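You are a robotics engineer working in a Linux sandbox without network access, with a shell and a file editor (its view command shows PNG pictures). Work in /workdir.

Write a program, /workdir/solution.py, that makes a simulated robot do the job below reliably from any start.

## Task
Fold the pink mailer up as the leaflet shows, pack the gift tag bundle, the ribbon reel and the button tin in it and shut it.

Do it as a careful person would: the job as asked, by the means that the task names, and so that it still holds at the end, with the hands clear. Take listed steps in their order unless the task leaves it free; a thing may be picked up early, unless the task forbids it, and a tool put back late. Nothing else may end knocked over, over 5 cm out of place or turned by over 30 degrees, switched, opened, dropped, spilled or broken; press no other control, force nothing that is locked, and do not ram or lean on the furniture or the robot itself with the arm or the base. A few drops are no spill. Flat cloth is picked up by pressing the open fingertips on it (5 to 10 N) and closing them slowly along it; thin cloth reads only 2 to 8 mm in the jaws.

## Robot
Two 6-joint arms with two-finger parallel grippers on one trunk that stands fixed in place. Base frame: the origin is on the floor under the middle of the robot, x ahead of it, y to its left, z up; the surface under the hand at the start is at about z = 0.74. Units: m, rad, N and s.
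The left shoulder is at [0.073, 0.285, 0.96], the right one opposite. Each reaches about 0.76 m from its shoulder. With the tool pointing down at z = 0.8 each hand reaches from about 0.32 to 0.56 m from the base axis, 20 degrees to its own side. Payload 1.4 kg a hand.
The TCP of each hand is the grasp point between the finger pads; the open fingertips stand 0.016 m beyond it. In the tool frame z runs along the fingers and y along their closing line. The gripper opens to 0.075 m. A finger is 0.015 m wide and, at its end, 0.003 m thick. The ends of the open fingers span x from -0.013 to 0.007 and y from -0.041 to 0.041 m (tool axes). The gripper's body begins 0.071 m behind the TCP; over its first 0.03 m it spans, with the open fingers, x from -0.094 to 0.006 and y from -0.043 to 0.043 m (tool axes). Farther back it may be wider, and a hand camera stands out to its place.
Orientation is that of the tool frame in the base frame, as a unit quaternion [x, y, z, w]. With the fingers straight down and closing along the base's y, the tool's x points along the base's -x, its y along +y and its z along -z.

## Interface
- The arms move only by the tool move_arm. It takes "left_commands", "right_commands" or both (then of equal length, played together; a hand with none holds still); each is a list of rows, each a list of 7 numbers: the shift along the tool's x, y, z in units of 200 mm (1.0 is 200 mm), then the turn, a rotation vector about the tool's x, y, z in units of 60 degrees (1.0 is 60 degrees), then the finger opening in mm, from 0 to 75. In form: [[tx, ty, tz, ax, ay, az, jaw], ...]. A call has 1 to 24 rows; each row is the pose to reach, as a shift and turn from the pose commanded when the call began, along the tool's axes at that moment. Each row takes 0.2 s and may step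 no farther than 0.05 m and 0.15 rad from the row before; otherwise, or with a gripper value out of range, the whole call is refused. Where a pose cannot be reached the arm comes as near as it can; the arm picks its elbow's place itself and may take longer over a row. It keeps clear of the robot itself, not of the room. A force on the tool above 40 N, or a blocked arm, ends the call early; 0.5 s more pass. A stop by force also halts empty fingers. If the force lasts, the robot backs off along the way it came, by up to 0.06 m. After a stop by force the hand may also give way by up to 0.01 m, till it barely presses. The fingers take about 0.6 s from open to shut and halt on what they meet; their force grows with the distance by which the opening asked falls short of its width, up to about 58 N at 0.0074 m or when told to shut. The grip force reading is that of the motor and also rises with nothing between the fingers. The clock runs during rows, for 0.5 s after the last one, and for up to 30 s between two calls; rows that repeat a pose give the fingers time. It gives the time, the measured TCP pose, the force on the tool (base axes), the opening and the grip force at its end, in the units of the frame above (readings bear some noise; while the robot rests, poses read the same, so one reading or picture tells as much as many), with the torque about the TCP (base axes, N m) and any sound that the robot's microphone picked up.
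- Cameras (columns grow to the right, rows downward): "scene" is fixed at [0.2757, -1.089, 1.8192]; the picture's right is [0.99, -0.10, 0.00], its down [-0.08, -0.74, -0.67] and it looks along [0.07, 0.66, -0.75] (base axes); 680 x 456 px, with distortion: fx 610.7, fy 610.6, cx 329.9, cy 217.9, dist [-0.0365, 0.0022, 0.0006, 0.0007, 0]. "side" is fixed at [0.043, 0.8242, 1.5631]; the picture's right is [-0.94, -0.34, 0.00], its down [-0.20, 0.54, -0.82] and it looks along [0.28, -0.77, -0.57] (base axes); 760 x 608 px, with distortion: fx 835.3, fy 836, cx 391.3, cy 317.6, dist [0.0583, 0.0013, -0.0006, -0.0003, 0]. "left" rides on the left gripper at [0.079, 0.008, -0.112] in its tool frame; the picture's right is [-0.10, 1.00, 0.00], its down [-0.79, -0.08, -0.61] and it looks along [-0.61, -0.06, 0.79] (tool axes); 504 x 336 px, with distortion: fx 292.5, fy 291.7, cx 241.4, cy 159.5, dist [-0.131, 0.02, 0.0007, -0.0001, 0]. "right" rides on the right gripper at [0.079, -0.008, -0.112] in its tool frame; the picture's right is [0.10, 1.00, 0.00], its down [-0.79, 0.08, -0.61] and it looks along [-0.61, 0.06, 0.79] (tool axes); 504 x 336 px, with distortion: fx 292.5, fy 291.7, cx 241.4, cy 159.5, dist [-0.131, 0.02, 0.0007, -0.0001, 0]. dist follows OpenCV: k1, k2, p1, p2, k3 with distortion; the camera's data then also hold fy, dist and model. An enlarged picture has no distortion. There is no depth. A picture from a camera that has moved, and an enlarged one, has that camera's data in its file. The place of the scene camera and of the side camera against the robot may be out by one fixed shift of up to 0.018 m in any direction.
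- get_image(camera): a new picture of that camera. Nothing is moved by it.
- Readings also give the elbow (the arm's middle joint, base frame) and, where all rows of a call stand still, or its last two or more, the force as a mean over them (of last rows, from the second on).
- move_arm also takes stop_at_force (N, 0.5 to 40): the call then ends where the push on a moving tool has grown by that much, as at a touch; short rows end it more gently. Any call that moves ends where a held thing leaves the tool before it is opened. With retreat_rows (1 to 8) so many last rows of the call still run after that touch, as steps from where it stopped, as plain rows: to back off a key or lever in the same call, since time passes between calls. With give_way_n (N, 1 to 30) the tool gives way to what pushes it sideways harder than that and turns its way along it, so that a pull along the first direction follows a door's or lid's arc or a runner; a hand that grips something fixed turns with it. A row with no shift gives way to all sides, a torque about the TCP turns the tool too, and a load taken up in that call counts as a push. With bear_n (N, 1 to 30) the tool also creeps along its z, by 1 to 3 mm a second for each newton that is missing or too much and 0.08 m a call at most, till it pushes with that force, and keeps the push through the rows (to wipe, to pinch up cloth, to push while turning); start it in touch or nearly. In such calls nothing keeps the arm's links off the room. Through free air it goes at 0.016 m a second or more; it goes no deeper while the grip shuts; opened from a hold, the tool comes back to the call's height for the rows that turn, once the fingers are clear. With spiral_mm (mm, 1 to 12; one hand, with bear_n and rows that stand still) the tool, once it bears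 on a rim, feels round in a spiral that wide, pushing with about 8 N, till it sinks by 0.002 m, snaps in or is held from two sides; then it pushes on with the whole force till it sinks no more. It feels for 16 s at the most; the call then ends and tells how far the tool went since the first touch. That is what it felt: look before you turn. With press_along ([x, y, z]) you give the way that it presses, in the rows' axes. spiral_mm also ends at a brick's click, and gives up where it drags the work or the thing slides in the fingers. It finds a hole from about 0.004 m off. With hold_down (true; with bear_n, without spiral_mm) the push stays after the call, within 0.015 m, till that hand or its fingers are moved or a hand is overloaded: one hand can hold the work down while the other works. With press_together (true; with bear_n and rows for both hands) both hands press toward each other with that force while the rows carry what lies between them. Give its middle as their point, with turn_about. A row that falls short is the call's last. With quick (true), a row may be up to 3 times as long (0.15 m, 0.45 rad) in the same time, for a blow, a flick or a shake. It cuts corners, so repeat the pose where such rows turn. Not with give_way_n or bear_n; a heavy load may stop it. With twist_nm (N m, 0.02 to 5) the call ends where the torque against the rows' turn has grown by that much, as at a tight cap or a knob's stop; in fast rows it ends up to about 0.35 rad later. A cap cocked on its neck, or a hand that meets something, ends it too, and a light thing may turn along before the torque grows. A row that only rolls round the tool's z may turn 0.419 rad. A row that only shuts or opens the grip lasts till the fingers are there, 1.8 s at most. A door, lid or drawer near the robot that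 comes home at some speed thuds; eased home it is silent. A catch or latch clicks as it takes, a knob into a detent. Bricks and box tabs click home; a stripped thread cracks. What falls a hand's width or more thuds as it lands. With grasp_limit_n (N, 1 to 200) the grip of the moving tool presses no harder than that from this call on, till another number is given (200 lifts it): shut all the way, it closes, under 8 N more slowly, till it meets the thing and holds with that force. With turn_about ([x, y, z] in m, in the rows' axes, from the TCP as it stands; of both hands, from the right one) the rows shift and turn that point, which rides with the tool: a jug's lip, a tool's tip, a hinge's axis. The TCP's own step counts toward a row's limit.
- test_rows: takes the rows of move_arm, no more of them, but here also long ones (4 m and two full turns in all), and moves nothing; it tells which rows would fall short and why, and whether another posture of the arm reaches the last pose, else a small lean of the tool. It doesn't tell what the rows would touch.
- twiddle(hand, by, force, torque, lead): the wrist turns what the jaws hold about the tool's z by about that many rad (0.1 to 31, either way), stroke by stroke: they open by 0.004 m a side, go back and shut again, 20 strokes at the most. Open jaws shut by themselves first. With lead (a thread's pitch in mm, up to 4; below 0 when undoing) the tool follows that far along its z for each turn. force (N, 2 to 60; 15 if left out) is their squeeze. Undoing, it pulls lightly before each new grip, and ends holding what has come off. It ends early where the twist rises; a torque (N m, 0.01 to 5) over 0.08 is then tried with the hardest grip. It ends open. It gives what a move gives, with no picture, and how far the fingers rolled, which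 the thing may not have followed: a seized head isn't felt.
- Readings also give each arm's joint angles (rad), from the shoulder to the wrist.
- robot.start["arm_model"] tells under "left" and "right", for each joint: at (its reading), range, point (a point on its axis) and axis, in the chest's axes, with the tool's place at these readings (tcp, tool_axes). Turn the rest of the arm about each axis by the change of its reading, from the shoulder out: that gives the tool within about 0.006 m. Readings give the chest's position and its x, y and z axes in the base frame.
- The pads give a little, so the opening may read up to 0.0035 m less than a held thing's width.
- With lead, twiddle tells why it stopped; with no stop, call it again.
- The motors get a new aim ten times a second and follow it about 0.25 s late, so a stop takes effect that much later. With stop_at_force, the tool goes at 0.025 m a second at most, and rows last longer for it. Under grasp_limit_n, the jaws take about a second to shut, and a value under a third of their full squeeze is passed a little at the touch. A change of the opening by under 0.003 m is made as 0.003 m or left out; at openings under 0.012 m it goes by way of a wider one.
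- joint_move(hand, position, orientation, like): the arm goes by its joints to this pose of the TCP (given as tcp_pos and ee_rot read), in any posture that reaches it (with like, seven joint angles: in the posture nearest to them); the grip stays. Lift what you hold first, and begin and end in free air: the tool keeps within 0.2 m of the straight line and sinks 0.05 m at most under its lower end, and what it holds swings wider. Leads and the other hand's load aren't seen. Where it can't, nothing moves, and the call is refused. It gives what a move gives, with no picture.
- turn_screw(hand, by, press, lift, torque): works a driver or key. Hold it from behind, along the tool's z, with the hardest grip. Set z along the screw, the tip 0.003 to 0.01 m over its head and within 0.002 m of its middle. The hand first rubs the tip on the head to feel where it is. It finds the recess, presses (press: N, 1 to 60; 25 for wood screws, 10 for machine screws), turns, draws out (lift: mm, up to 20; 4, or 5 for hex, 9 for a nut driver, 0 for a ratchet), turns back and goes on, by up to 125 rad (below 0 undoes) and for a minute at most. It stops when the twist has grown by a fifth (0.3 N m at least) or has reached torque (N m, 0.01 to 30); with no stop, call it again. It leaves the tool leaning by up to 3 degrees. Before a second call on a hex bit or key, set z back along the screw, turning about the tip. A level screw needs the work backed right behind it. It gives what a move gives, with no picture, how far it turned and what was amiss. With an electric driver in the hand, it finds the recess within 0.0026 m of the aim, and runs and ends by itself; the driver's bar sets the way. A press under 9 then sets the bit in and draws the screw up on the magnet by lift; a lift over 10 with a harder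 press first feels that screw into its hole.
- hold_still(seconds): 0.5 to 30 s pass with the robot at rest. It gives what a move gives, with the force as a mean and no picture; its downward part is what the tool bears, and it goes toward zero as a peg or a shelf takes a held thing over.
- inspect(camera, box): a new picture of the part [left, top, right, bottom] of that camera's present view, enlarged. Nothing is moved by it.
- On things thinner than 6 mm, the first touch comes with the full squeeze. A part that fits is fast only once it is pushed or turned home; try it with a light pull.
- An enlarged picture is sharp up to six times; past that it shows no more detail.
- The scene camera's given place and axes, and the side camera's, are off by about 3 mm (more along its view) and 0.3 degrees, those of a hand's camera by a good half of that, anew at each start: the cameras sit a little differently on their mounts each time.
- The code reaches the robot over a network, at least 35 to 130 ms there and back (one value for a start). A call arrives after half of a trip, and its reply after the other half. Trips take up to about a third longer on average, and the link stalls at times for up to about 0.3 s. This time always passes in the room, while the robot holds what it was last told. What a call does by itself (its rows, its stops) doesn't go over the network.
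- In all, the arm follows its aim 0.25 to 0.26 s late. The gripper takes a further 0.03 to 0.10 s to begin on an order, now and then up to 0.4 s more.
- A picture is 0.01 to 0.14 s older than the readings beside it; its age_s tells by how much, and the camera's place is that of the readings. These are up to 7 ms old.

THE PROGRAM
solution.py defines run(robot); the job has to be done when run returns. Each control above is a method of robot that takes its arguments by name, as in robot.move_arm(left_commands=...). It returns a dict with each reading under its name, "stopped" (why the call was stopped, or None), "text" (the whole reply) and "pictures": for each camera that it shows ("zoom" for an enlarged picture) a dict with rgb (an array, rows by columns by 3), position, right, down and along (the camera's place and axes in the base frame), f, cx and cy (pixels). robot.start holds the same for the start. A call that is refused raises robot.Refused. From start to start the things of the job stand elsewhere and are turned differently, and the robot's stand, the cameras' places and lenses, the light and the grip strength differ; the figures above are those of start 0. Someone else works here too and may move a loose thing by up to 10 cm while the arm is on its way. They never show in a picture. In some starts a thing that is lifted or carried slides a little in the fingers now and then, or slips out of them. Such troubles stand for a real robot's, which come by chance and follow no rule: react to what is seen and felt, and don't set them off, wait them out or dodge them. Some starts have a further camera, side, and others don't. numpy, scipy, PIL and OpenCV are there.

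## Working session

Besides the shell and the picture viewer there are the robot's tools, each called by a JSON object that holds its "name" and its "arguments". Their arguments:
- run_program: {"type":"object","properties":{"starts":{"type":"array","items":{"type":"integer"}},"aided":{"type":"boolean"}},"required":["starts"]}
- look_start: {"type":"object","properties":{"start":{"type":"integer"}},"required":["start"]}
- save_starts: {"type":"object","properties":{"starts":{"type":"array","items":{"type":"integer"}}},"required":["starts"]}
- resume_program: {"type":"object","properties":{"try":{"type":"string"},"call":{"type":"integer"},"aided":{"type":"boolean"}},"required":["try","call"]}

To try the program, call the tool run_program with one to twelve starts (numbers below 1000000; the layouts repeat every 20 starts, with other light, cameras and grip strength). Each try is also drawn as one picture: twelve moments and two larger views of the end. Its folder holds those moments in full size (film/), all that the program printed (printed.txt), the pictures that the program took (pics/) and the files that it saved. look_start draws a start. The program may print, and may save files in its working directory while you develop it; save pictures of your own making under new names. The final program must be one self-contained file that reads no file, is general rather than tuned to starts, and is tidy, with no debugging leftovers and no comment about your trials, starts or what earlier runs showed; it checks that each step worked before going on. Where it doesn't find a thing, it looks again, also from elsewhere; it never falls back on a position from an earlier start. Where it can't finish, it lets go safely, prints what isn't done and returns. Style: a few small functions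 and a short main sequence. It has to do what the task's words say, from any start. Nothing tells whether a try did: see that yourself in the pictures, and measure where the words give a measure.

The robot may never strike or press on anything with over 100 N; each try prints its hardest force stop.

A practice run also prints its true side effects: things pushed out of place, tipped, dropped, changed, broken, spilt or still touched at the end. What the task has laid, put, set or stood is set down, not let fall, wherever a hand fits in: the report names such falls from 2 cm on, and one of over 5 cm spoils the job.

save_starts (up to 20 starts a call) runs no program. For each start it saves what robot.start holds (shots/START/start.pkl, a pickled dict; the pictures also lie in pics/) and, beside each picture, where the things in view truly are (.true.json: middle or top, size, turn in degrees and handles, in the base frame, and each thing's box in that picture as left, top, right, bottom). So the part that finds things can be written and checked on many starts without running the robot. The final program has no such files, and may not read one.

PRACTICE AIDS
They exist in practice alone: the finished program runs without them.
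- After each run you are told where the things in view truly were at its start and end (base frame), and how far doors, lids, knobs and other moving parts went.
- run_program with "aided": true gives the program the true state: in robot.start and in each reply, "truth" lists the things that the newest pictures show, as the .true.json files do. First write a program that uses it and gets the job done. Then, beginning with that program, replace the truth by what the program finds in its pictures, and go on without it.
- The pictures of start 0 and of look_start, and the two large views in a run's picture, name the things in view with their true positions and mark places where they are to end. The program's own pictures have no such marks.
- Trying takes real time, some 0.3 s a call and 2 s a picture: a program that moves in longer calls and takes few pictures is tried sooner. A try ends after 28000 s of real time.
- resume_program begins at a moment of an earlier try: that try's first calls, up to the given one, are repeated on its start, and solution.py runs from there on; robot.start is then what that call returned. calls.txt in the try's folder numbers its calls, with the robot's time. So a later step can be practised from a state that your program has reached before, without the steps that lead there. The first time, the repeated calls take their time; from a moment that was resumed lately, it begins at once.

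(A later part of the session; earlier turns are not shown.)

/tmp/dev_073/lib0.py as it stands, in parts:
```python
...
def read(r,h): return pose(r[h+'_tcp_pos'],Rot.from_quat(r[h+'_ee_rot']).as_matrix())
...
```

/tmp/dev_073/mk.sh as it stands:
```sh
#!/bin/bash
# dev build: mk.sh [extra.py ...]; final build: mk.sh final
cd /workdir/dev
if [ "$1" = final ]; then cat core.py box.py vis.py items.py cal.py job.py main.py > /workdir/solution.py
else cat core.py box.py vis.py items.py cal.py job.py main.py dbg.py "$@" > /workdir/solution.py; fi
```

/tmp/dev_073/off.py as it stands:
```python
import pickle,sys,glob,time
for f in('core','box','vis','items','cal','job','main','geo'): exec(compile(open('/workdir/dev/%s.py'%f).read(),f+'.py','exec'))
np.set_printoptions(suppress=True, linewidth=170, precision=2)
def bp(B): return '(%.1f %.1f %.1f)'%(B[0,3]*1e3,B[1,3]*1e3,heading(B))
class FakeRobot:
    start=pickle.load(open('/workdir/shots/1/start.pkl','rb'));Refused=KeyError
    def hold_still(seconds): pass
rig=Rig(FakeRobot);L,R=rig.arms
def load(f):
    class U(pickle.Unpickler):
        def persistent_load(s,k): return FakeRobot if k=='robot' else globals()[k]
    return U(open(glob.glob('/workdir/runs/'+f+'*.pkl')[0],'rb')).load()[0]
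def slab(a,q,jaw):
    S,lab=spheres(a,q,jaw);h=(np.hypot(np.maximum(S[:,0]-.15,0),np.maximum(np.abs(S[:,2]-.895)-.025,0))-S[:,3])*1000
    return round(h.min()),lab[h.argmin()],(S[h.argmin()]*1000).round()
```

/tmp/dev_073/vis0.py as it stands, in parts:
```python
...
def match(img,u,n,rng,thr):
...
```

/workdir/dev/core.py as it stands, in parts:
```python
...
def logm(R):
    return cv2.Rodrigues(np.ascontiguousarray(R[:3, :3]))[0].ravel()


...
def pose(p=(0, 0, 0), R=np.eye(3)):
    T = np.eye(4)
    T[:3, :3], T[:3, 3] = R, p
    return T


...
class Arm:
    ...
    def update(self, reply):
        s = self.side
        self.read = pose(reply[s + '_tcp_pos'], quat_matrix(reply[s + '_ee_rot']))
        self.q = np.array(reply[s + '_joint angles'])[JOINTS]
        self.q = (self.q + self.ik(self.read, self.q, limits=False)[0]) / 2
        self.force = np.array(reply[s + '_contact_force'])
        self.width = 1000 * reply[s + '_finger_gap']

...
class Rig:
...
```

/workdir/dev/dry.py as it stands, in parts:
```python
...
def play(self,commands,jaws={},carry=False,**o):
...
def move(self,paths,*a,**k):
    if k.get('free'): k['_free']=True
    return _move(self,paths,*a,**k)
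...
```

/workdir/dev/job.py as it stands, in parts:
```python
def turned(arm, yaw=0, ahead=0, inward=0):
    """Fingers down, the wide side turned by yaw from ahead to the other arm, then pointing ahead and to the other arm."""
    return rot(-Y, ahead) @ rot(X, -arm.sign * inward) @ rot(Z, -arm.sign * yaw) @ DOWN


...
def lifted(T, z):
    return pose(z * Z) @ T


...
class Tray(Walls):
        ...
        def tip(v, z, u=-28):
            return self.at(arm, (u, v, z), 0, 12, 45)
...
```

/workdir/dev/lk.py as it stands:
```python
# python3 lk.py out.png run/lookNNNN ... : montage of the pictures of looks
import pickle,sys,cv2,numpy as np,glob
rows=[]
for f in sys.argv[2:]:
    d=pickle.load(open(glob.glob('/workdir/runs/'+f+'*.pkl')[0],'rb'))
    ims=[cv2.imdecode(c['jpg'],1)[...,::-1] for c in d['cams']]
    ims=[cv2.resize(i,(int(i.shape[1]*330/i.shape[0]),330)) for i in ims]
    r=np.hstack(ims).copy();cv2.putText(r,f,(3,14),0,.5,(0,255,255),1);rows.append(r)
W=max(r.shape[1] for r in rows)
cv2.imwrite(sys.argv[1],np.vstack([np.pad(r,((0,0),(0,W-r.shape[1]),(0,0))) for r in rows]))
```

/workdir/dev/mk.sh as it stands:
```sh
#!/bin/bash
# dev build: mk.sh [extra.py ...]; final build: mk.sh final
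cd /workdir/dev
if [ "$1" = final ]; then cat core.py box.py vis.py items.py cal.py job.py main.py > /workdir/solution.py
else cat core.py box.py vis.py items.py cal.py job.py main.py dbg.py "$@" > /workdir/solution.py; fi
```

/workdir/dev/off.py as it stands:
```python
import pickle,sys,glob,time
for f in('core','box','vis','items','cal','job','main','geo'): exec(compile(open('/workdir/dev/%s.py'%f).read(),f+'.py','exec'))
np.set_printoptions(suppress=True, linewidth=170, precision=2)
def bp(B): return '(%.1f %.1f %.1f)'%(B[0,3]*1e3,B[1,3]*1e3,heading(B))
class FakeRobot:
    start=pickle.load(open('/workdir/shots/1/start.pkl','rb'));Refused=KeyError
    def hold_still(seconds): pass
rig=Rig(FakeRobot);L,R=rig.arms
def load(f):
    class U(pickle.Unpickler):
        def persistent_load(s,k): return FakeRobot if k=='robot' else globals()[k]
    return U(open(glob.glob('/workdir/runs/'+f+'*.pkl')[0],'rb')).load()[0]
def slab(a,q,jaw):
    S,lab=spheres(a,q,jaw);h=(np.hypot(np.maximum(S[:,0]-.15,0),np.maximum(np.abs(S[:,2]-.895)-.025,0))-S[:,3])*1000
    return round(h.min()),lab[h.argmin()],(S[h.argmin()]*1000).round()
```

```bash
cd /workdir/runs; cat 076_start64/log.txt | cut -c1-170 | sed 's/err([^)]*)//' | tail -32
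```

```text
 549 RESUMED /workdir/runs/075_start64/ck6_549.json 0.0422
 550 ~fold_flap:1270 R (12 -161 199) e(2 -1 -1) F(-2 3 -3) w60.5
 551 ~fold_flap:1270 R (60 -55 213) e(3 0 -5) F(4 0 3) w26.3
 552 ~fold_flap:1270 R (59 -39 174) e(3 1 -2) F(10 3 3) w26.3
 553 ~fold_flap:1270 R (60 -39 174) e(3 1 -2) F(11 3 2) w2.2
 553 pinched fold_flap/start_flap R (60 -39 174) e(3 1 -2) F(11 3 2) w2.2
 555 ~fold_flap:1270 R (67 -42 156) e(1 -2 2) F(-1 0 4) w2.2
 556 ~fold_flap:1270 R (42 -40 167) e(2 -0 -0) F(-1 -1 0) w2.2
 557 ~fold_flap:1270 R (39 -39 164) e(-1 1 -3) F(3 2 -4) w22.1
 558 ~fold_flap:1270 R (-9 -87 208) e(1 3 2) F(4 4 0) w22.1
 559 ~fold_flap:1274 R (58 -23 186) e(3 2 -2) F(-5 -2 -1) w35.0
 560 ~fold_flap:1278 R (34 -27 129) e(-4 -2 -2) F(-2 -1 6) w29.1
 563 CK ck6_563 lower_lid t=752
 564 ~lower_lid:1297 R (34 -25 124) e(-5 -2 -8) F(3 2 3) w29.4
 566 snap lower_lid lid=5 flap=140 wL=92 wR=94 base=0 (0.3 3.0 -0.5)
 567 ~lower_lid:1299 R (-7 -38 96) e(-20 -13 -24) F(6 3 2) w29.7
 569 snap lower_lid lid=15 flap=145 wL=92 wR=94 base=0 (-33.8 -8.7 1.5)
 581 look swing/look (403.5 -11.9 1.6) moved(-34.1 -8.3 1.5)  lid=17/15 flap=71/145
 582 ~lower_lid:1299 R (-22 -40 81) e(-12 -15 -18) F(2 -2 6) w29.7
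 584 snap lower_lid lid=32 flap=144 wL=92 wR=94 base=0 (-41.1 -12.0 2.1)
 596 look swing/look (362.4 -24.4 3.4) moved(-41.4 -11.3 1.8)  lid=32/32 flap=70/144
 597 ~lower_lid:1299 R (-23 -35 73) e(-3 -10 -6) F(-3 -3 11) w29.7
 599 snap lower_lid lid=33 flap=143 wL=92 wR=94 base=0 (-45.5 -10.8 2.3)
 611 look swing/look (317.5 -37.6 5.4) moved(-45.6 -10.5 2.0)  lid=32/33 flap=70/143
 612 ~lower_lid:1299 R (-17 -32 75) e(10 -7 7) F(-4 -4 9) w32.2
 614 snap lower_lid lid=28 flap=139 wL=92 wR=94 base=0 (-42.9 -8.1 3.3)
 626 look swing/look (275.1 -48.9 8.7) moved(-43.3 -7.2 3.4)  lid=29/28 flap=70/139
 627 STOP lower_lid/swing stopped in row 7 (right hand): the held thing left the tool;
 627 HEARD lower_lid/swing right hand out of reach, approached as far as the arm can row 7 (row 7: the arm would meet the robot's body; short by 0.006 m and 0.017 ra
 628 HEARD lower_lid/swing right hand out of reach, approached as far as the arm can row 1 (row 1: the arm would meet the robot's body; short by 0.007 m and 0.017 ra
 631 snap end lid=19 flap=142 wL=91 wR=94 base=9 (-41.8 -20.6 5.0)
 633 FAILED a move was cut short @ shut/shut/lower_lid/swing/move/play t=799 real=221 lid=19 wR=94 flap=142 tR=93 back=91 iR=86 oR=90 front=90 wL=91 tL=93 iL=86 base=9
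```

```bash
cd /workdir/dev; python3 lk.py /tmp/a.png $(cd ../runs; ls 076_start64/look*.pkl | head -3 | sed 's/.pkl//')
```

```text
(no output)
```

View /tmp/a.png

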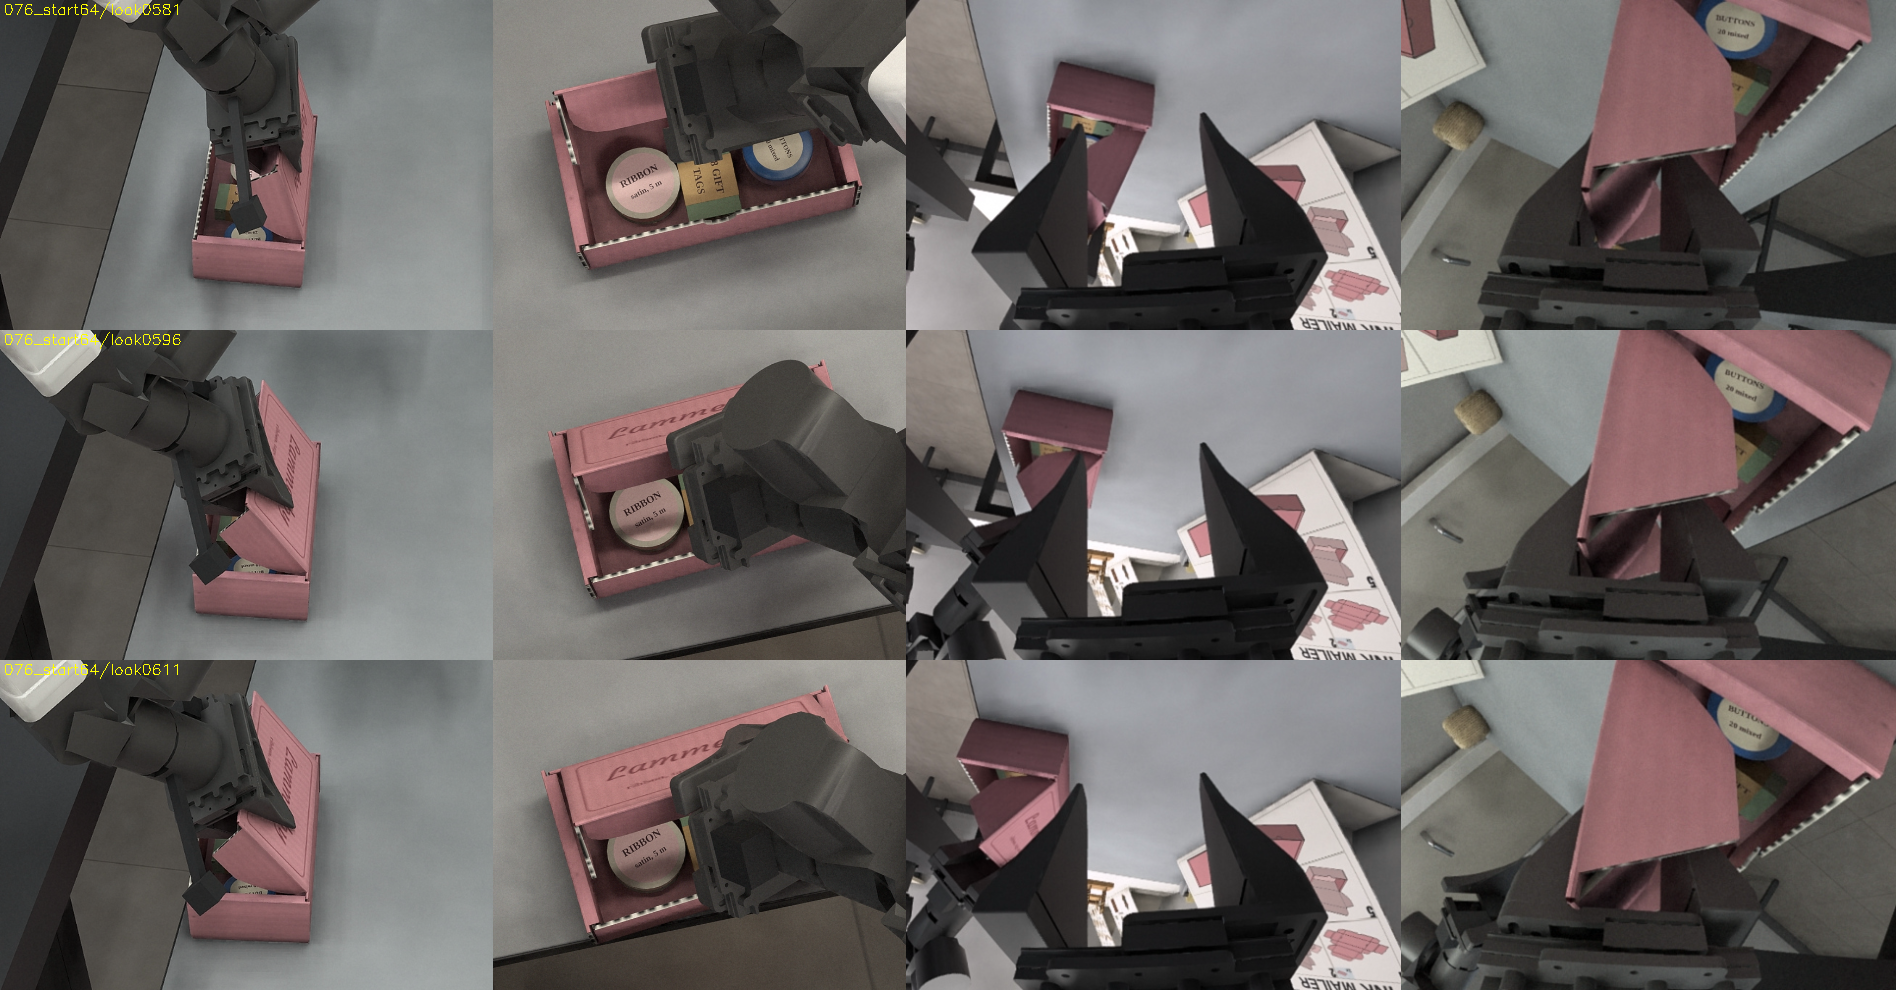

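```bash
cd /workdir/runs; for s in 61 64 68 70 71 72; do echo == $s; awk '/CK ck5/{f=1} /CK ck6/{f=0} f' 075_start$s/log.txt | cut -c1-150 | sed 's/err([^)]*)//' | grep -B1 'snap fold_wing.*w[LR]=1[3-9]\|look fold_wing' | grep -v '^--' | grep '~.*w0\|=1[3-9]\|look' | sed 's/tL=.*//' ; awk '/CK ck6/{f=1} f' 075_start$s/log.txt | grep 'snap lower_lid' | head -3| cut -c1-100; done
```

```text
== 61
 460 ~fold_wing:1229 L (51 53 116) e(9 0 12) F(-5 3 3) w0.0
 462 snap fold_wing lid=-7 wL=158 (-1.0 -2.1 -0.8)
 471 look fold_wing/look (436.6 -0.6 0.5)  lid=-1/-2 
 514 ~fold_wing:1229 R (54 -54 114) e(11 -0 10) F(-5 -3 3) w0.0
 516 snap fold_wing lid=-6 wR=169 (0.5 -0.4 -0.5)
 525 look fold_wing/look (439.9 -2.1 -0.4)  lid=-1/-2 
 562 snap lower_lid lid=37 flap=143 (-12.3 -3.9 0.1)
 577 snap lower_lid lid=41 flap=118 (-2.3 0.2 -0.1)
== 64
 484 ~fold_wing:1229 L (51 53 114) e(10 -0 10) F(-6 4 3) w0.0
 486 snap fold_wing lid=-6 wL=162 (-0.0 -0.4 0.1)
 495 look fold_wing/look (439.7 0.2 0.5)  lid=-1/-2 wL=91/92
 538 ~fold_wing:1229 R (51 -52 112) e(8 1 8) F(-5 -3 2) w0.0
 540 snap fold_wing lid=-6 wR=166 (0.4 -0.0 -0.6)
 549 look fold_wing/look (438.4 -1.5 0.2)  lid=1/-2 wR=93/94
 586 snap lower_lid lid=33 flap=145 (-20.5 -5.7 1.7)
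 593 snap lower_lid lid=30 flap=94 (-21.5 1.8 -2.0)
 596 snap lower_lid lid=29 flap=99 (-21.5 1.8 -2.0)
== 68
 447 ~fold_wing:1229 L (53 54 116) e(11 1 12) F(-4 3 3) w0.0
 449 snap fold_wing lid=-7 wL=157 (0.2 -1.7 0.3)
 458 look fold_wing/look (437.6 -0.4 1.0)  lid=-1/-2 
 501 ~fold_wing:1229 R (52 -53 113) e(8 1 8) F(-5 -2 3) w0.0
 503 snap fold_wing lid=-6 wR=168 (0.1 0.4 0.4)
 512 look fold_wing/look (438.4 -2.9 -0.1)  lid=0/-2 
 549 snap lower_lid lid=33 flap=144 (-19.5 -6.0 2.1)
 556 snap lower_lid lid=32 flap=111 (-12.5 1.8 -1.3)
 559 snap lower_lid lid=32 flap=110 (-12.5 1.8 -1.3)
== 70
 653 ~fold_wing:1229 L (54 55 114) e(13 2 10) F(-3 2 3) w0.0
 655 snap fold_wing lid=-8 wL=165 (-1.2 1.6 -0.3)
 664 look fold_wing/look (432.6 -1.3 0.0)  lid=-1/-2 
 668 ~fold_wing:1229 L (56 55 113) e(12 2 8) F(-6 3 4) w0.0
 670 snap fold_wing lid=-9 wL=172 (-3.9 3.5 0.2)
 679 look fold_wing/look (430.5 0.7 0.1)  lid=-1/-2 
 722 ~fold_wing:1229 R (55 -52 114) e(11 1 9) F(-4 -2 4) w0.0
 724 snap fold_wing lid=-7 wR=172 (-2.7 0.5 0.4)
 741 look fold_wing/look (430.9 -1.6 -0.6)  lid=1/-2 
 778 snap lower_lid lid=53 flap=113 (13.9 6.1 3.1)
 793 snap lower_lid lid=82 flap=96 (11.0 3.8 1.7)
 796 snap lower_lid lid=83 flap=95 (11.0 3.8 1.7)
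== 71
 498 ~fold_wing:1229 L (53 54 114) e(11 1 10) F(-4 3 4) w0.0
 500 snap fold_wing lid=-7 wL=163 (-0.1 -1.8 -0.5)
 517 look fold_wing/look (434.5 1.4 0.9)  lid=-1/-2 wL=92/92 tR=90/80 iR=90/99
 568 ~fold_wing:1229 R (53 -53 112) e(9 1 7) F(-3 -2 3) w0.0
 570 snap fold_wing lid=-6 wR=166 (0.4 -0.0 -0.1)
 579 look fold_wing/look (438.4 -2.3 -0.0)  lid=-0/-2 tR=90/80 iR=90/99 wR=95/94
 616 snap lower_lid lid=34 flap=146 (-20.9 -3.6 1.2)
 631 snap lower_lid lid=37 flap=116 (-7.6 0.7 -0.4)
== 72
 468 ~fold_wing:1229 L (54 54 115) e(12 1 10) F(-6 4 3) w0.0
 470 snap fold_wing lid=-7 wL=158 (0.8 -1.5 -0.8)
 479 look fold_wing/look (437.3 -2.0 0.4)  lid=-0/-2 
 522 ~fold_wing:1229 R (53 -54 112) e(10 -1 8) F(-2 -2 3) w0.0
 524 snap fold_wing lid=-6 wR=169 (0.3 -0.2 0.3)
 533 look fold_wing/look (437.9 1.2 0.2)  lid=-0/-2 
 570 snap lower_lid lid=34 flap=143 (-17.1 -8.0 1.3)
 585 snap lower_lid lid=28 flap=101 (-10.1 1.5 -0.6)
 588 snap lower_lid lid=28 flap=100 (-10.1 1.5 -0.6)
```

```bash
cd /workdir/runs; grep -h "covered" 075_start{61,64,68,70,71,72}/log.txt | grep tin; awk '/CK ck5/{f=1} f' 075_start70/log.txt | cut -c1-150 | sed 's/err([^)]*)//' | grep 'look fold_w\|snap fold_flap\|lower_lid\|done' ; cd ../dev; python3 lk.py /tmp/a.png $(cd ../runs; ls 075_start70/look*.pkl | tail -2 | sed 's/.pkl//') 075_start70/look0664
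```

```text
 362 covered 2612 tag(-6 -0 11) reel(236 -238 8) tin(323 -132 8)
 390 covered 4648 tag(-4 0 11) reel(-6 44 11) tin(327 -132 8)
 417 covered 6568 tag(-5 -0 11) reel(-7 43 11) tin(-4 -46 11)
 384 covered 2760 tag(-6 -0 11) reel(242 -285 8) tin(341 -357 8)
 413 covered 5004 tag(-6 0 11) reel(-4 44 11) tin(338 -363 8)
 441 covered 6952 tag(-7 1 11) reel(-5 45 11) tin(-4 -49 11)
 354 covered 2428 tag(-6 -0 11) reel(288 -178 8) tin(198 -258 8)
 382 covered 4484 tag(-6 1 11) reel(-6 47 11) tin(197 -261 8)
 405 covered 6540 tag(-6 0 11) reel(-6 46 11) tin(-5 -46 11)
 544 covered 2704 tag(2 1 11) reel(290 -175 8) tin(241 -215 8)
 583 covered 4980 tag(2 1 11) reel(-6 47 11) tin(239 -218 8)
 610 covered 6852 tag(2 1 11) reel(-6 46 11) tin(-4 -50 11)
 393 covered 2628 tag(-3 1 11) reel(347 -268 8) tin(112 -316 8)
 422 covered 4964 tag(-3 1 11) reel(-7 46 11) tin(116 -317 8)
 447 covered 6972 tag(-3 0 11) reel(-7 45 11) tin(-6 -44 11)
 371 covered 2644 tag(0 -4 11) reel(330 -107 8) tin(181 -283 8)
 400 covered 4772 tag(-1 -3 11) reel(-5 47 11) tin(174 -289 8)
 425 covered 6676 tag(-1 -2 11) reel(-4 48 11) tin(-3 -44 11)
 664 look fold_wing/look (432.6 -1.3 0.0)  lid=-1/-2 tL=90/80 iL=90/99 wL=76/94
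 679 look fold_wing/look (430.5 0.7 0.1)  lid=-1/-2 tL=90/80 iL=90/99 wL=98/101
 741 look fold_wing/look (430.9 -1.6 -0.6)  lid=1/-2 tL=90/80 iL=90/99 wR=96/97
 744 snap fold_flap lid=-2 flap=nan (-1.2 1.8 -0.2)
 747 snap fold_flap lid=-2 flap=0 (-0.2 1.8 -0.2)
 750 snap fold_flap lid=-2 flap=0 (-0.2 1.8 -0.2)
 753 snap fold_flap lid=-1 flap=1 (-0.2 1.8 -0.2)
 757 snap fold_flap lid=-12 flap=94 (-0.2 1.8 0.8)
 760 snap fold_flap lid=0 flap=54 (1.7 3.9 0.8)
 763 snap fold_flap lid=0 flap=51 (1.7 3.9 0.8)
 766 snap fold_flap lid=0 flap=51 (1.7 3.9 0.8)
 769 snap fold_flap lid=0 flap=51 (-0.5 1.5 0.1)
 772 snap fold_flap lid=8 flap=117 (-1.5 1.5 0.1)
 775 CK ck6_775 lower_lid t=815
 776 ~lower_lid:1287 R (-12 -23 95) e(-1 2 0) F(-1 -1 6) w30.9
 778 snap lower_lid lid=53 flap=113 (13.9 6.1 3.1)
 790 look lower_lid/look (446.9 4.0 2.5) moved(26.1 5.8 2.4)  lid=56/53 flap=185/112 tL=90/80 iL=90/99
 791 ~lower_lid:1292 R (-36 -26 60) e(7 -1 11) F(-2 -2 15) w57.5
 793 snap lower_lid lid=82 flap=96 (11.0 3.8 1.7)
 794 ~lower_lid:1293 R (-37 -25 57) e(6 -0 8) F(-3 -2 20) w57.7
 796 snap lower_lid lid=83 flap=95 (11.0 3.8 1.7)
 797 ~lower_lid:1294 R (-38 -26 142) e(5 -1 3) F(0 0 -3) w57.6
 799 snap lower_lid lid=83 flap=95 (11.0 3.8 1.7)
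 806 done t=831 real=1961 tL=80 tR=94 feL=89 oL=90 wL=104 iL=99 oR=90 wR=97 beL=89 lid=83 flap=95 front=89 back=89 base=0
```

View /tmp/a.png

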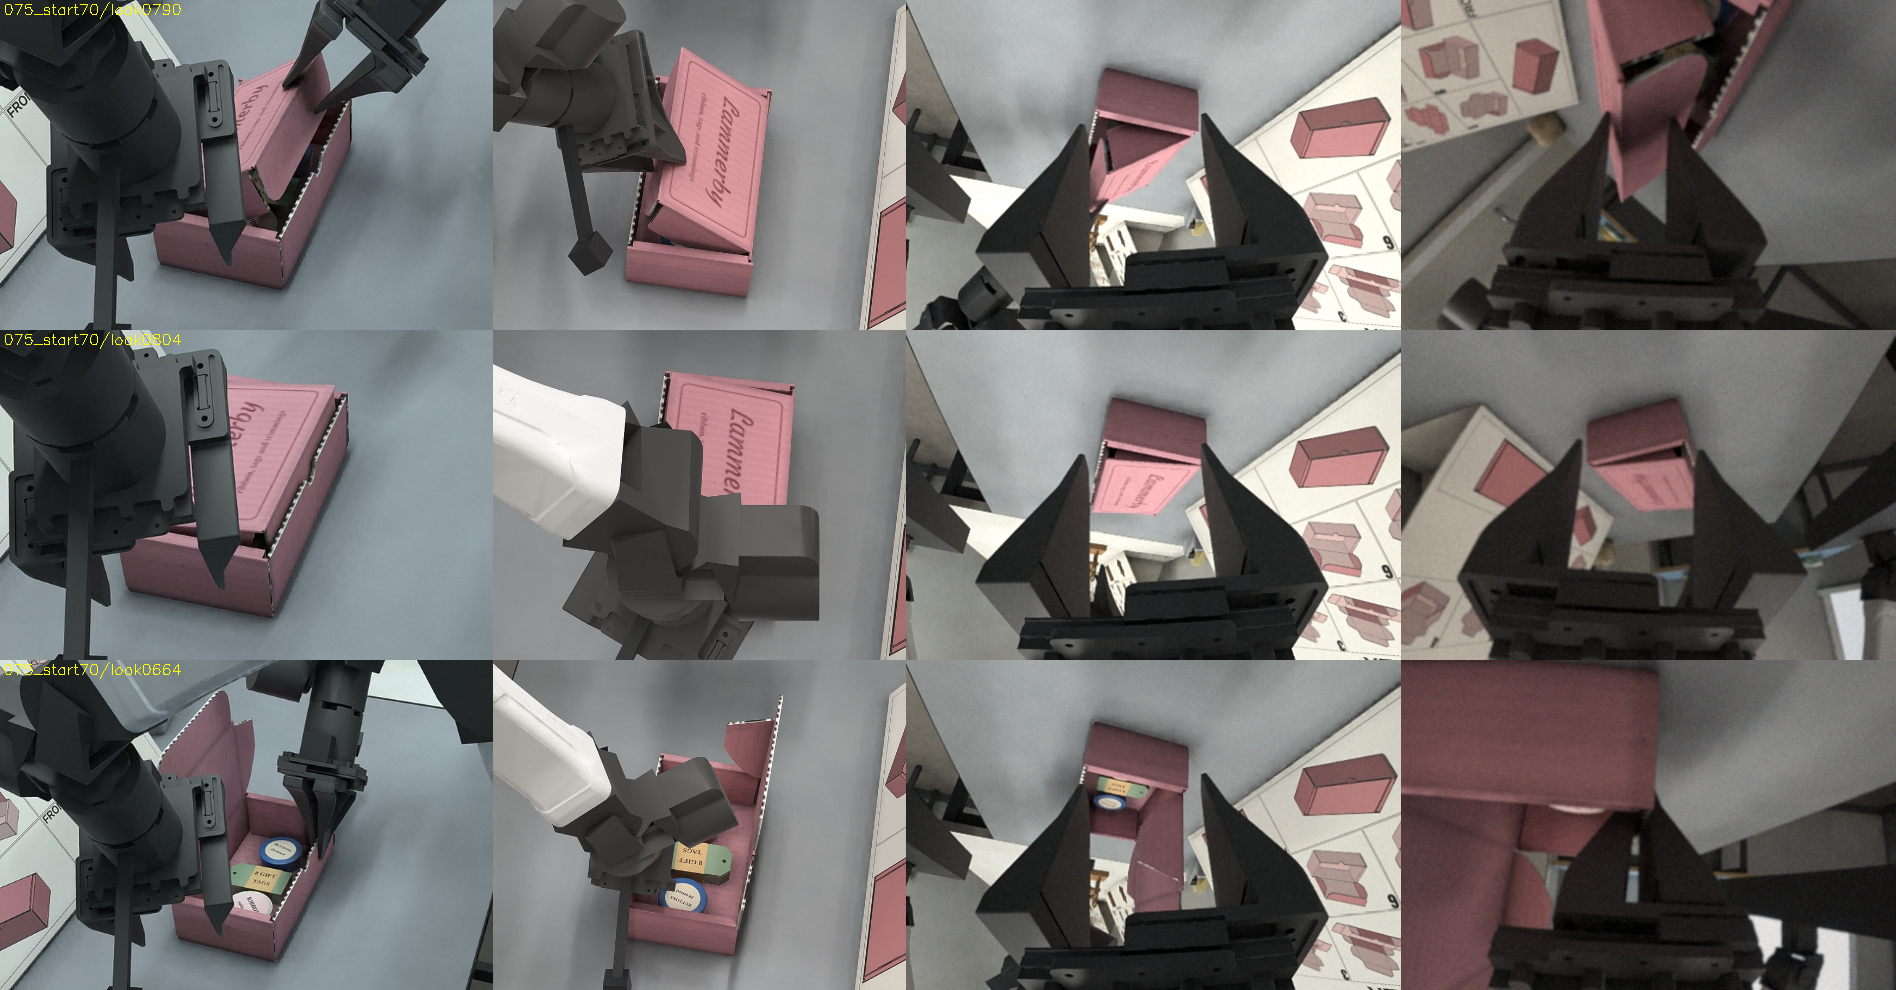

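```bash
cd /workdir
cd runs; for d in 074_* 075_*; do echo $d $(grep 'look raise_base\|look fold_front\|look flip_front.*front=\|look pinch\|look fold_back' $d/log.txt | sed 's/err([^)]*)//; s/moved([^)]*)//; s/.*look \([a-z]*\)[a-z_]*\/look (\([0-9]*\)[^)]*)/\1@\2/; s/fe[LR]=[^ ]*//g; s/beR=[^ ]*//' | tr -s ' ' | tr '\n' '|'); done | cut -c1-260; cd ../dev; python3 dry.py 0.56 | head -20
```

```text
074_start40 flip@385 front=15/?|raise@385 base=38/38 front=18/18 back=39/?|fold@409 front=88/89 back=25/25 |fold@425 front=88/? back=89/? beL=-13/-12 |
074_start42 flip@301 front=11/12|
074_start45 flip@327 front=11/12|raise@334 base=37/37 front=14/14 back=37/?|fold@400 front=89/88 back=22/24 |fold@407 front=88/? back=88/? beL=-9/-8 |
074_start46 flip@330 front=13/13|raise@333 base=37/38 front=15/15 back=37/?|fold@406 front=88/89 back=26/26 |fold@411 front=91/? back=88/? beL=-9/-9 |
074_start47
074_start49 flip@426 front=0/?|flip@422 front=0/?|flip@416 front=0/?|flip@420 front=2/?|flip@420 front=15/?|raise@421 base=37/37 front=18/18 back=37/?|fold@418 front=88/89 back=24/24 |fold@421 front=86/? back=88/? beL=-11/-11 |
074_start53 flip@381 front=13/?|raise@381 base=38/38 front=16/16 back=38/?|fold@407 front=89/89 back=24/25 |fold@425 front=90/? back=88/? beL=-10/-10 |
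074_start55 flip@334 front=0/0|flip@328 front=1/0|flip@328 front=1/0|flip@323 front=1/1|flip@332 front=7/7|flip@337 front=14/15|raise@338 base=36/36 front=18/18 back=36/?|fold@400 front=86/88 back=21/24 |fold@409 front=90/? back=89/? beL=-16/-15 |
074_start57 flip@420 front=11/?|raise@421 base=38/38 front=15/15 back=38/?|fold@406 front=89/90 back=25/26 |fold@413 front=90/? back=88/? beL=-10/-10 |
074_start58
075_start61 flip@411 front=10/?|raise@411 base=38/38 front=14/15 back=38/?|fold@404 front=89/90 back=22/23 |fold@406 front=90/? back=88/? beL=-10/-10 |
075_start62 flip@296 front=10/11|
075_start63
075_start64 flip@371 front=12/?|raise@371 base=38/38 front=15/15 back=37/?|fold@408 front=89/89 back=24/25 |fold@411 front=90/? back=88/? beL=-9/-9 |
075_start67
075_start68 flip@408 front=10/?|raise@408 base=38/39 front=14/14 back=38/?|fold@404 front=89/90 back=24/24 |fold@401 front=92/? back=88/? beL=-8/-8 |
075_start70 flip@311 front=12/13|raise@319 base=38/38 front=14/? back=36/?|fold@396 front=89/89 back=24/25 |fold@415 front=93/? back=88/? beL=-13/-13 |
075_start71 flip@351 front=0/?|flip@347 front=14/?|raise@354 base=38/38 front=16/16 back=37/?|fold@406 front=89/90 back=24/25 |fold@412 front=90/? back=88/? beL=-10/-9 |
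075_start72 flip@406 front=13/?|raise@408 base=38/38 front=15/15 back=38/?|fold@408 front=89/90 back=24/25 |fold@425 front=95/? back=88/? beL=-13/-13 |
075_start74 flip@408 front=6/?|raise@419 base=36/37 front=16/16 back=36/?|fold@408 front=91/86 back=22/26 |fold@401 front=89/? back=87/? beL=-11/-10 wL=-1/-16 |
075_start78
075_start79 raise@393 base=0/0 front=10/11 back=3/?|raise@400 base=29/29 front=12/13 back=28/?|fold@407 front=88/90 back=21/22 |pinch@407 back=21/22 beL=-1/?|pinch@407 back=22/22 beL=-1/?|pinch@406 back=22/23 beL=-1/?|
survey                     arms=6(finger/finger)
drag                       arms=9(j5/j5) boxleaf=15()
drag/stand_by              boxleaf=14()
raise_base                 arms=14(rail/finger) slab=12(Rfinger [-120.  -25.   80.]) box=14(Rfinger:front) boxleaf=14()
raise_base/stand_by        boxleaf=14()
fold_front/pinch           boxleaf=14()
fold_front/bend            table=-7(Rrail)
fold_front/stand_by        boxleaf=6()
fold_back/pinch            boxleaf=6()
let_go/release             arms=-1(finger/finger) boxleaf=6()
let_go/stand_by            boxleaf=6()
fold_back/bend             boxleaf=6()
fold_back/release          boxleaf=6()
hold/stand_by              joint=9(LJ4)
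seat_tab                   arms=13(finger/finger) box=9(Lfinger:flap)
put_in                     boxrail=10(Rrail:wingL [-3. 46.  6.]) boxj5=15(Rj5:flap [ -3. -45.   6.]) boxfinger=3(Rfinger:wingL [-3. 46.  6.])
stow/stand_by              joint=9(LJ4)
pack/stand_by              joint=9(LJ4)
start_flap                 arms=3(finger/finger)
fold_flap                  jump=9(L) arms=10(j5/finger) joint=9(RJ4)
```

```bash
cd /workdir/dev; cat > /tmp/t.py <<'E'
exec(open('/workdir/dev/off.py').read())
for f in ('075_start79/ck1_102','075_start79/ck1_222','075_start64/ck1_1','075_start64/ck3','075_start64/ck6_549'):
    j=load(f)
    for a in j.rig.arms:
        print(f,a.tag,'qc-q',np.degrees(a.qc-a.q).round(1),'trim',np.degrees(a.trim).round(1).tolist(),'e',((a.tip()-a.goal)[:3,3]*1000).round())
E
python3 /tmp/t.py; python3 lk.py /tmp/a.png 075_start79/look0222 075_start79/look0242;  ls ../runs/075_start79/film
```

```text
075_start79/ck1_102 L qc-q [-0.4  1.7 -1.1  3.5 -1.7 -2.9] trim [[0.0, 0.0, 0.0, -0.3, -0.2, -0.3], [0.1, -0.2, 0.0, -0.1, 0.1, 0.4]] e [10. -1.  5.]
075_start79/ck1_102 R qc-q [-0.5  1.1 -0.7  3.8 -1.6 -3.1] trim [[-0.0, -0.1, 0.1, -0.5, -0.1, -0.4], [0.0, -0.1, 0.1, -0.1, -0.1, 0.4]] e [13.  2.  4.]
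075_start79/ck1_222 L qc-q [ 3.7  4.5 -4.8 10.6 10.   3.7] trim [[0.4, 0.4, -0.1, -0.1, 0.1, -0.1], [0.3, 0.2, -0.4, 0.0, 0.3, 0.5]] e [ 24. -15.  22.]
075_start79/ck1_222 R qc-q [-0.3  1.5 -0.3  1.1 -0.7 -0.9] trim [[-0.1, -0.1, 0.0, -0.8, -0.3, -0.1], [0.0, -0.1, 0.1, -0.0, -0.3, 0.4]] e [4. 3. 5.]
075_start64/ck1_1 L qc-q [ 0.2 -0.7  0.5 -1.7  1.6  2.2] trim [[0.1, 0.1, 0.0, -0.5, -0.3, -0.4], [-0.1, -0.3, -0.1, 0.0, 0.2, 0.5]] e [-1. -1.  0.]
075_start64/ck1_1 R qc-q [-0.4  1.6 -0.5  1.8 -0.3 -0.7] trim [[0.1, 0.0, -0.2, -0.6, -0.2, -0.5], [-0.0, -0.1, -0.0, 0.2, -0.0, 0.3]] e [4. 6. 6.]
075_start64/ck3 L qc-q [-0.3  1.1  1.   1.2  1.7  0.7] trim [[0.0, 0.2, -0.1, -0.3, -0.3, -0.7], [-0.1, -0.2, -0.2, 0.3, 0.2, 0.7]] e [ 2. -1.  1.]
075_start64/ck3 R qc-q [ 0.3 -1.5  1.   0.4  0.7 -2.1] trim [[0.1, 0.0, -0.2, -0.5, -0.1, -0.6], [-0.0, -0.0, -0.0, 0.5, -0.2, 0.3]] e [ 0. -1. -0.]
075_start64/ck6_549 L qc-q [-0.4  1.3  0.5  1.   2.3  0.1] trim [[0.0, 0.1, 0.1, -0.6, -0.3, -0.6], [-0.1, -0.3, -0.0, 0.4, 0.2, 0.4]] e [0. 0. 0.]
075_start64/ck6_549 R qc-q [-0.3 -1.7 -1.3  2.3  2.   1.4] trim [[0.2, -0.1, -0.2, -0.9, 0.2, -0.3], [0.1, -0.2, 0.2, 0.6, -0.0, 0.4]] e [1. 4. 0.]
00_0s.png
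01_17s.png
02_36s.png
03_49s.png
04_71s.png
05_87s.png
06_115s.png
07_145s.png
08_180s.png
09_202s.png
10_261s.png
11_303s.png
```

```bash
cd /workdir/dev; cat > x4.py <<'E'
def run(robot):
    rig=Rig(robot);L,R=rig.arms
    def show(t):
        print(t,*['%s %s'%(a.tag,np.degrees(a.qc-a.q).round(1)) for a in rig.arms])
    def probe(t):
        out={a:[] for a in rig.arms};q0={a:a.qc.copy() for a in rig.arms}
        for s in(1,-1):
            rig.play({a:[q0[a]+s*.07,q0[a],q0[a]] for a in rig.arms})
            for a in rig.arms: out[a].append(a.qc-a.q)
        print(t,*['%s %s'%(a.tag,np.degrees(np.mean(out[a],0)).round(2)) for a in rig.arms])
    def jm(a):
        r=logm(a.cmd);n=np.linalg.norm(r);like=np.insert(a.qc,2,0)
        t0=robot.hold_still(seconds=.5)['clock']
        rep=robot.joint_move(hand=a.side,position=a.cmd[:3,3].tolist(),orientation=[*(r/n*np.sin(n/2)).tolist(),float(np.cos(n/2))],like=like.tolist())
        for b in rig.arms: b.update(rep)
        print('jm',rep['clock']-t0,[k for k in rep if not re.match('left|right|chest',k)],rep['stopped']);show('after jm')
    rig.move({a:pose([.36,.3*a.sign,.9],turned(a,65,5,28)) for a in rig.arms},jaw={a:40 for a in rig.arms});show('moved');probe('base')
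    jm(L);jm(R);probe('jm')
    q={a:a.qc.copy() for a in rig.arms}
    rig.play({R:[R.qc+.05,R.qc]});show('R lead')
    cm=R.cmd.copy()
    ok=rig.move({L:lifted(L.goal,.05)},stop_at_force=0.5);print('stop',ok);show('stopped');probe('after stop')
    jm(L);jm(R);probe('jm2')
    try: rig.move({R:pose([.13,-.15,.84],turned(R,90,0,10))})
    except Halted as e: print('halted',e)
    show('halted');R.goal=R.tip()
    rig.move({R:pose([.36,-.3,.9],turned(R,65,5,28))});probe('after body')
    jm(R);probe('jm3');print(R.width,L.width)
E
./mk.sh x4.py
```

```text
(no output)
```

{"name": "run_program", "arguments": {"starts": [9]}}

```text
start 9: the program ran to its end; ended at 39 s after 27 calls; force stops 0; side effects: none; picture: runs/077_start9/film.png
truly, at the start (base frame, m): pink mailer middle [0.492, 0.074, 0.741], turned -134.0 degrees; gift tag bundle middle [0.577, 0.423, 0.748], turned -75.0 degrees; pink mailer inside top [0.494, 0.071, 0.743], turned -134.0 degrees; ribbon reel middle [0.42, -0.248, 0.748], turned -19.0 degrees; button tin middle [0.509, -0.257, 0.748], turned -154.0 degrees; pink mailer front wall middle [0.436, 0.128, 0.741], turned to 0.0 degrees (shut 90.0, open 0.0); pink mailer right inner wall middle [0.368, -0.055, 0.741], turned to 0.0 degrees (shut 90.0, open 0.0); pink mailer right front ear middle [0.359, 0.046, 0.741], turned to -0.0 degrees (shut 90.0, open 0.0); pink mailer right wall top middle [0.388, -0.034, 0.741], turned to -0.0 degrees (shut 90.0, open 0.0); pink mailer right back ear middle [0.469, -0.06, 0.741], turned to 0.0 degrees (shut 90.0, open 0.0); pink mailer left front ear middle [0.514, 0.208, 0.741], turned to -0.0 degrees (shut 90.0, open 0.0); pink mailer right outer wall middle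 [0.408, -0.013, 0.741], turned to -0.0 degrees (shut 90.0, open 0.0); pink mailer right lid wing middle [0.533, -0.107, 0.741], turned to 0.0 degrees (shut 90.0, open 0.0); pink mailer left outer wall middle [0.575, 0.16, 0.741], turned to -0.0 degrees (shut 90.0, open 0.0); pink mailer left wall top middle [0.595, 0.182, 0.741], turned to -0.0 degrees (shut 90.0, open 0.0); pink mailer back wall middle [0.548, 0.02, 0.741], turned to -0.0 degrees (shut 90.0, open 0.0)
truly, at the end (base frame, m): pink mailer middle [0.492, 0.074, 0.741], turned -134.0 degrees; gift tag bundle middle [0.577, 0.423, 0.748], turned -75.0 degrees; pink mailer inside top [0.494, 0.071, 0.743], turned -134.0 degrees; ribbon reel middle [0.42, -0.248, 0.748], turned -19.0 degrees; button tin middle [0.509, -0.257, 0.748], turned -154.0 degrees; pink mailer left front ear middle [0.514, 0.208, 0.741], turned to -0.0 degrees (shut 90.0, open 0.0); pink mailer front wall middle [0.436, 0.128, 0.741], turned to 0.0 degrees (shut 90.0, open 0.0); pink mailer left outer wall middle [0.575, 0.16, 0.741], turned to -0.0 degrees (shut 90.0, open 0.0); pink mailer right inner wall middle [0.368, -0.055, 0.741], turned to 0.0 degrees (shut 90.0, open 0.0); pink mailer left wall top middle [0.595, 0.182, 0.741], turned to -0.0 degrees (shut 90.0, open 0.0); pink mailer right lid wing middle [0.533, -0.107, 0.741], turned to 0.0 degrees (shut 90.0, open 0.0); pink mailer left inner wall middle [0.616, 0.203, 0.741], turned to 0.0 degrees (shut 90.0, open 0.0); pink mailer right front ear middle [0.359, 0.046, 0.741], turned to -0.0 degrees (shut 90.0, open 0.0); pink mailer right back ear middle [0.469, -0.06, 0.741], turned to 0.0 degrees (shut 90.0, open 0.0); pink mailer right wall top middle [0.388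, -0.034, 0.741], turned to -0.0 degrees (shut 90.0, open 0.0); pink mailer right outer wall middle [0.408, -0.013, 0.741], turned to -0.0 degrees (shut 90.0, open 0.0)
truly, parts that move: pink mailer front wall turns from 90 (shut) to 0 (open) degrees: 0 at the start, 0 to 0 on the way, 0 at the end; pink mailer right inner wall turns from 90 (shut) to 0 (open) degrees: 0 at the start, 0 to 0 on the way, 0 at the end; pink mailer right front ear turns from 90 (shut) to 0 (open) degrees: -0 at the start, -0 to -0 on the way, -0 at the end; pink mailer right wall top turns from 90 (shut) to 0 (open) degrees: -0 at the start, -0 to -0 on the way, -0 at the end; pink mailer right back ear turns from 90 (shut) to 0 (open) degrees: 0 at the start, 0 to 0 on the way, 0 at the end; pink mailer left front ear turns from 90 (shut) to 0 (open) degrees: -0 at the start, -0 to -0 on the way, -0 at the end; pink mailer right outer wall turns from 90 (shut) to 0 (open) degrees: -0 at the start, -0 to -0 on the way, -0 at the end; pink mailer right lid wing turns from 90 (shut) to 0 (open) degrees: 0 at the start, 0 to 0 on the way, 0 at the end
moved L [-0.5  1.1 -1.1  1.4 -1.7 -3. ] R [-0.4  1.2 -1.5  2.  -1.7 -3.3]
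base L [-0.17  0.05 -0.47  0.13 -0.   -0.12] R [ 0.14 -0.24 -0.   -0.32 -0.04  0.28]
jm 0.7999999999999998 ['stopped', 'text', 'clock', 'pictures'] None
after jm L [0.3 1.2 0.3 1.2 1.2 0.8] R [0.5 1.1 0.8 0.8 0.8 1.2]
jm 0.8000000000000007 ['stopped', 'text', 'clock', 'pictures'] None
after jm L [0.3 1.2 0.2 1.1 1.1 0.8] R [0.5 1.1 0.7 0.9 0.8 1. ]
jm L [-0.12 -0.49  0.38 -0.35 -0.09 -0.09] R [-0.08 -0.2  -0.46  0.31 -0.24 -0.2 ]
R lead L [0.1 1.  0.8 0.8 0.8 0.4] R [-0.5 -1.4 -1.2 -0.7 -1.2 -1. ]
stop False
stopped L [0. 0. 0. 0. 0. 0.] R [-0.6 -1.5 -1.  -0.9 -1.1 -1. ]
after stop L [ 0.06 -0.38  0.19 -0.07 -0.09  0.07] R [-0.51 -1.63 -1.51 -0.53 -1.05 -0.85]
jm 0.8000000000000007 ['stopped', 'text', 'clock', 'pictures'] None
after jm L [0.5 1.  0.3 1.2 1.  0.9] R [-0.  -0.5 -0.7  0.7 -0.2  0.4]
jm 0.8000000000000007 ['stopped', 'text', 'clock', 'pictures'] None
after jm L [0.5 0.9 0.4 1.1 1.  0.8] R [ 0.2 -0.5 -0.7  0.7 -0.1  0.4]
jm2 L [ 0.05 -0.25 -0.08 -0.11 -0.09  0.12] R [ 0.08  0.06 -0.4  -0.18 -0.1   0.02]
halted a move was cut short
halted L [0.4 1.1 0.4 1.  1.  1.1] R [0. 0. 0. 0. 0. 0.]
after body L [ 0.19 -0.53  0.03  0.   -0.02  0.11] R [ 1.32  2.01 -1.9   0.87  0.24  0.03]
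jm 0.8999999999999986 ['stopped', 'text', 'clock', 'pictures'] None
after jm L [0.7 0.3 0.8 1.1 1.  1.1] R [ 0.4  1.  -0.9  1.1  0.9  1. ]
jm3 L [-0.24 -0.51  0.14  0.12 -0.1  -0.22] R [-0.25 -0.02 -0.24  0.11 -0.16 -0.38]
40.0 40.0
```

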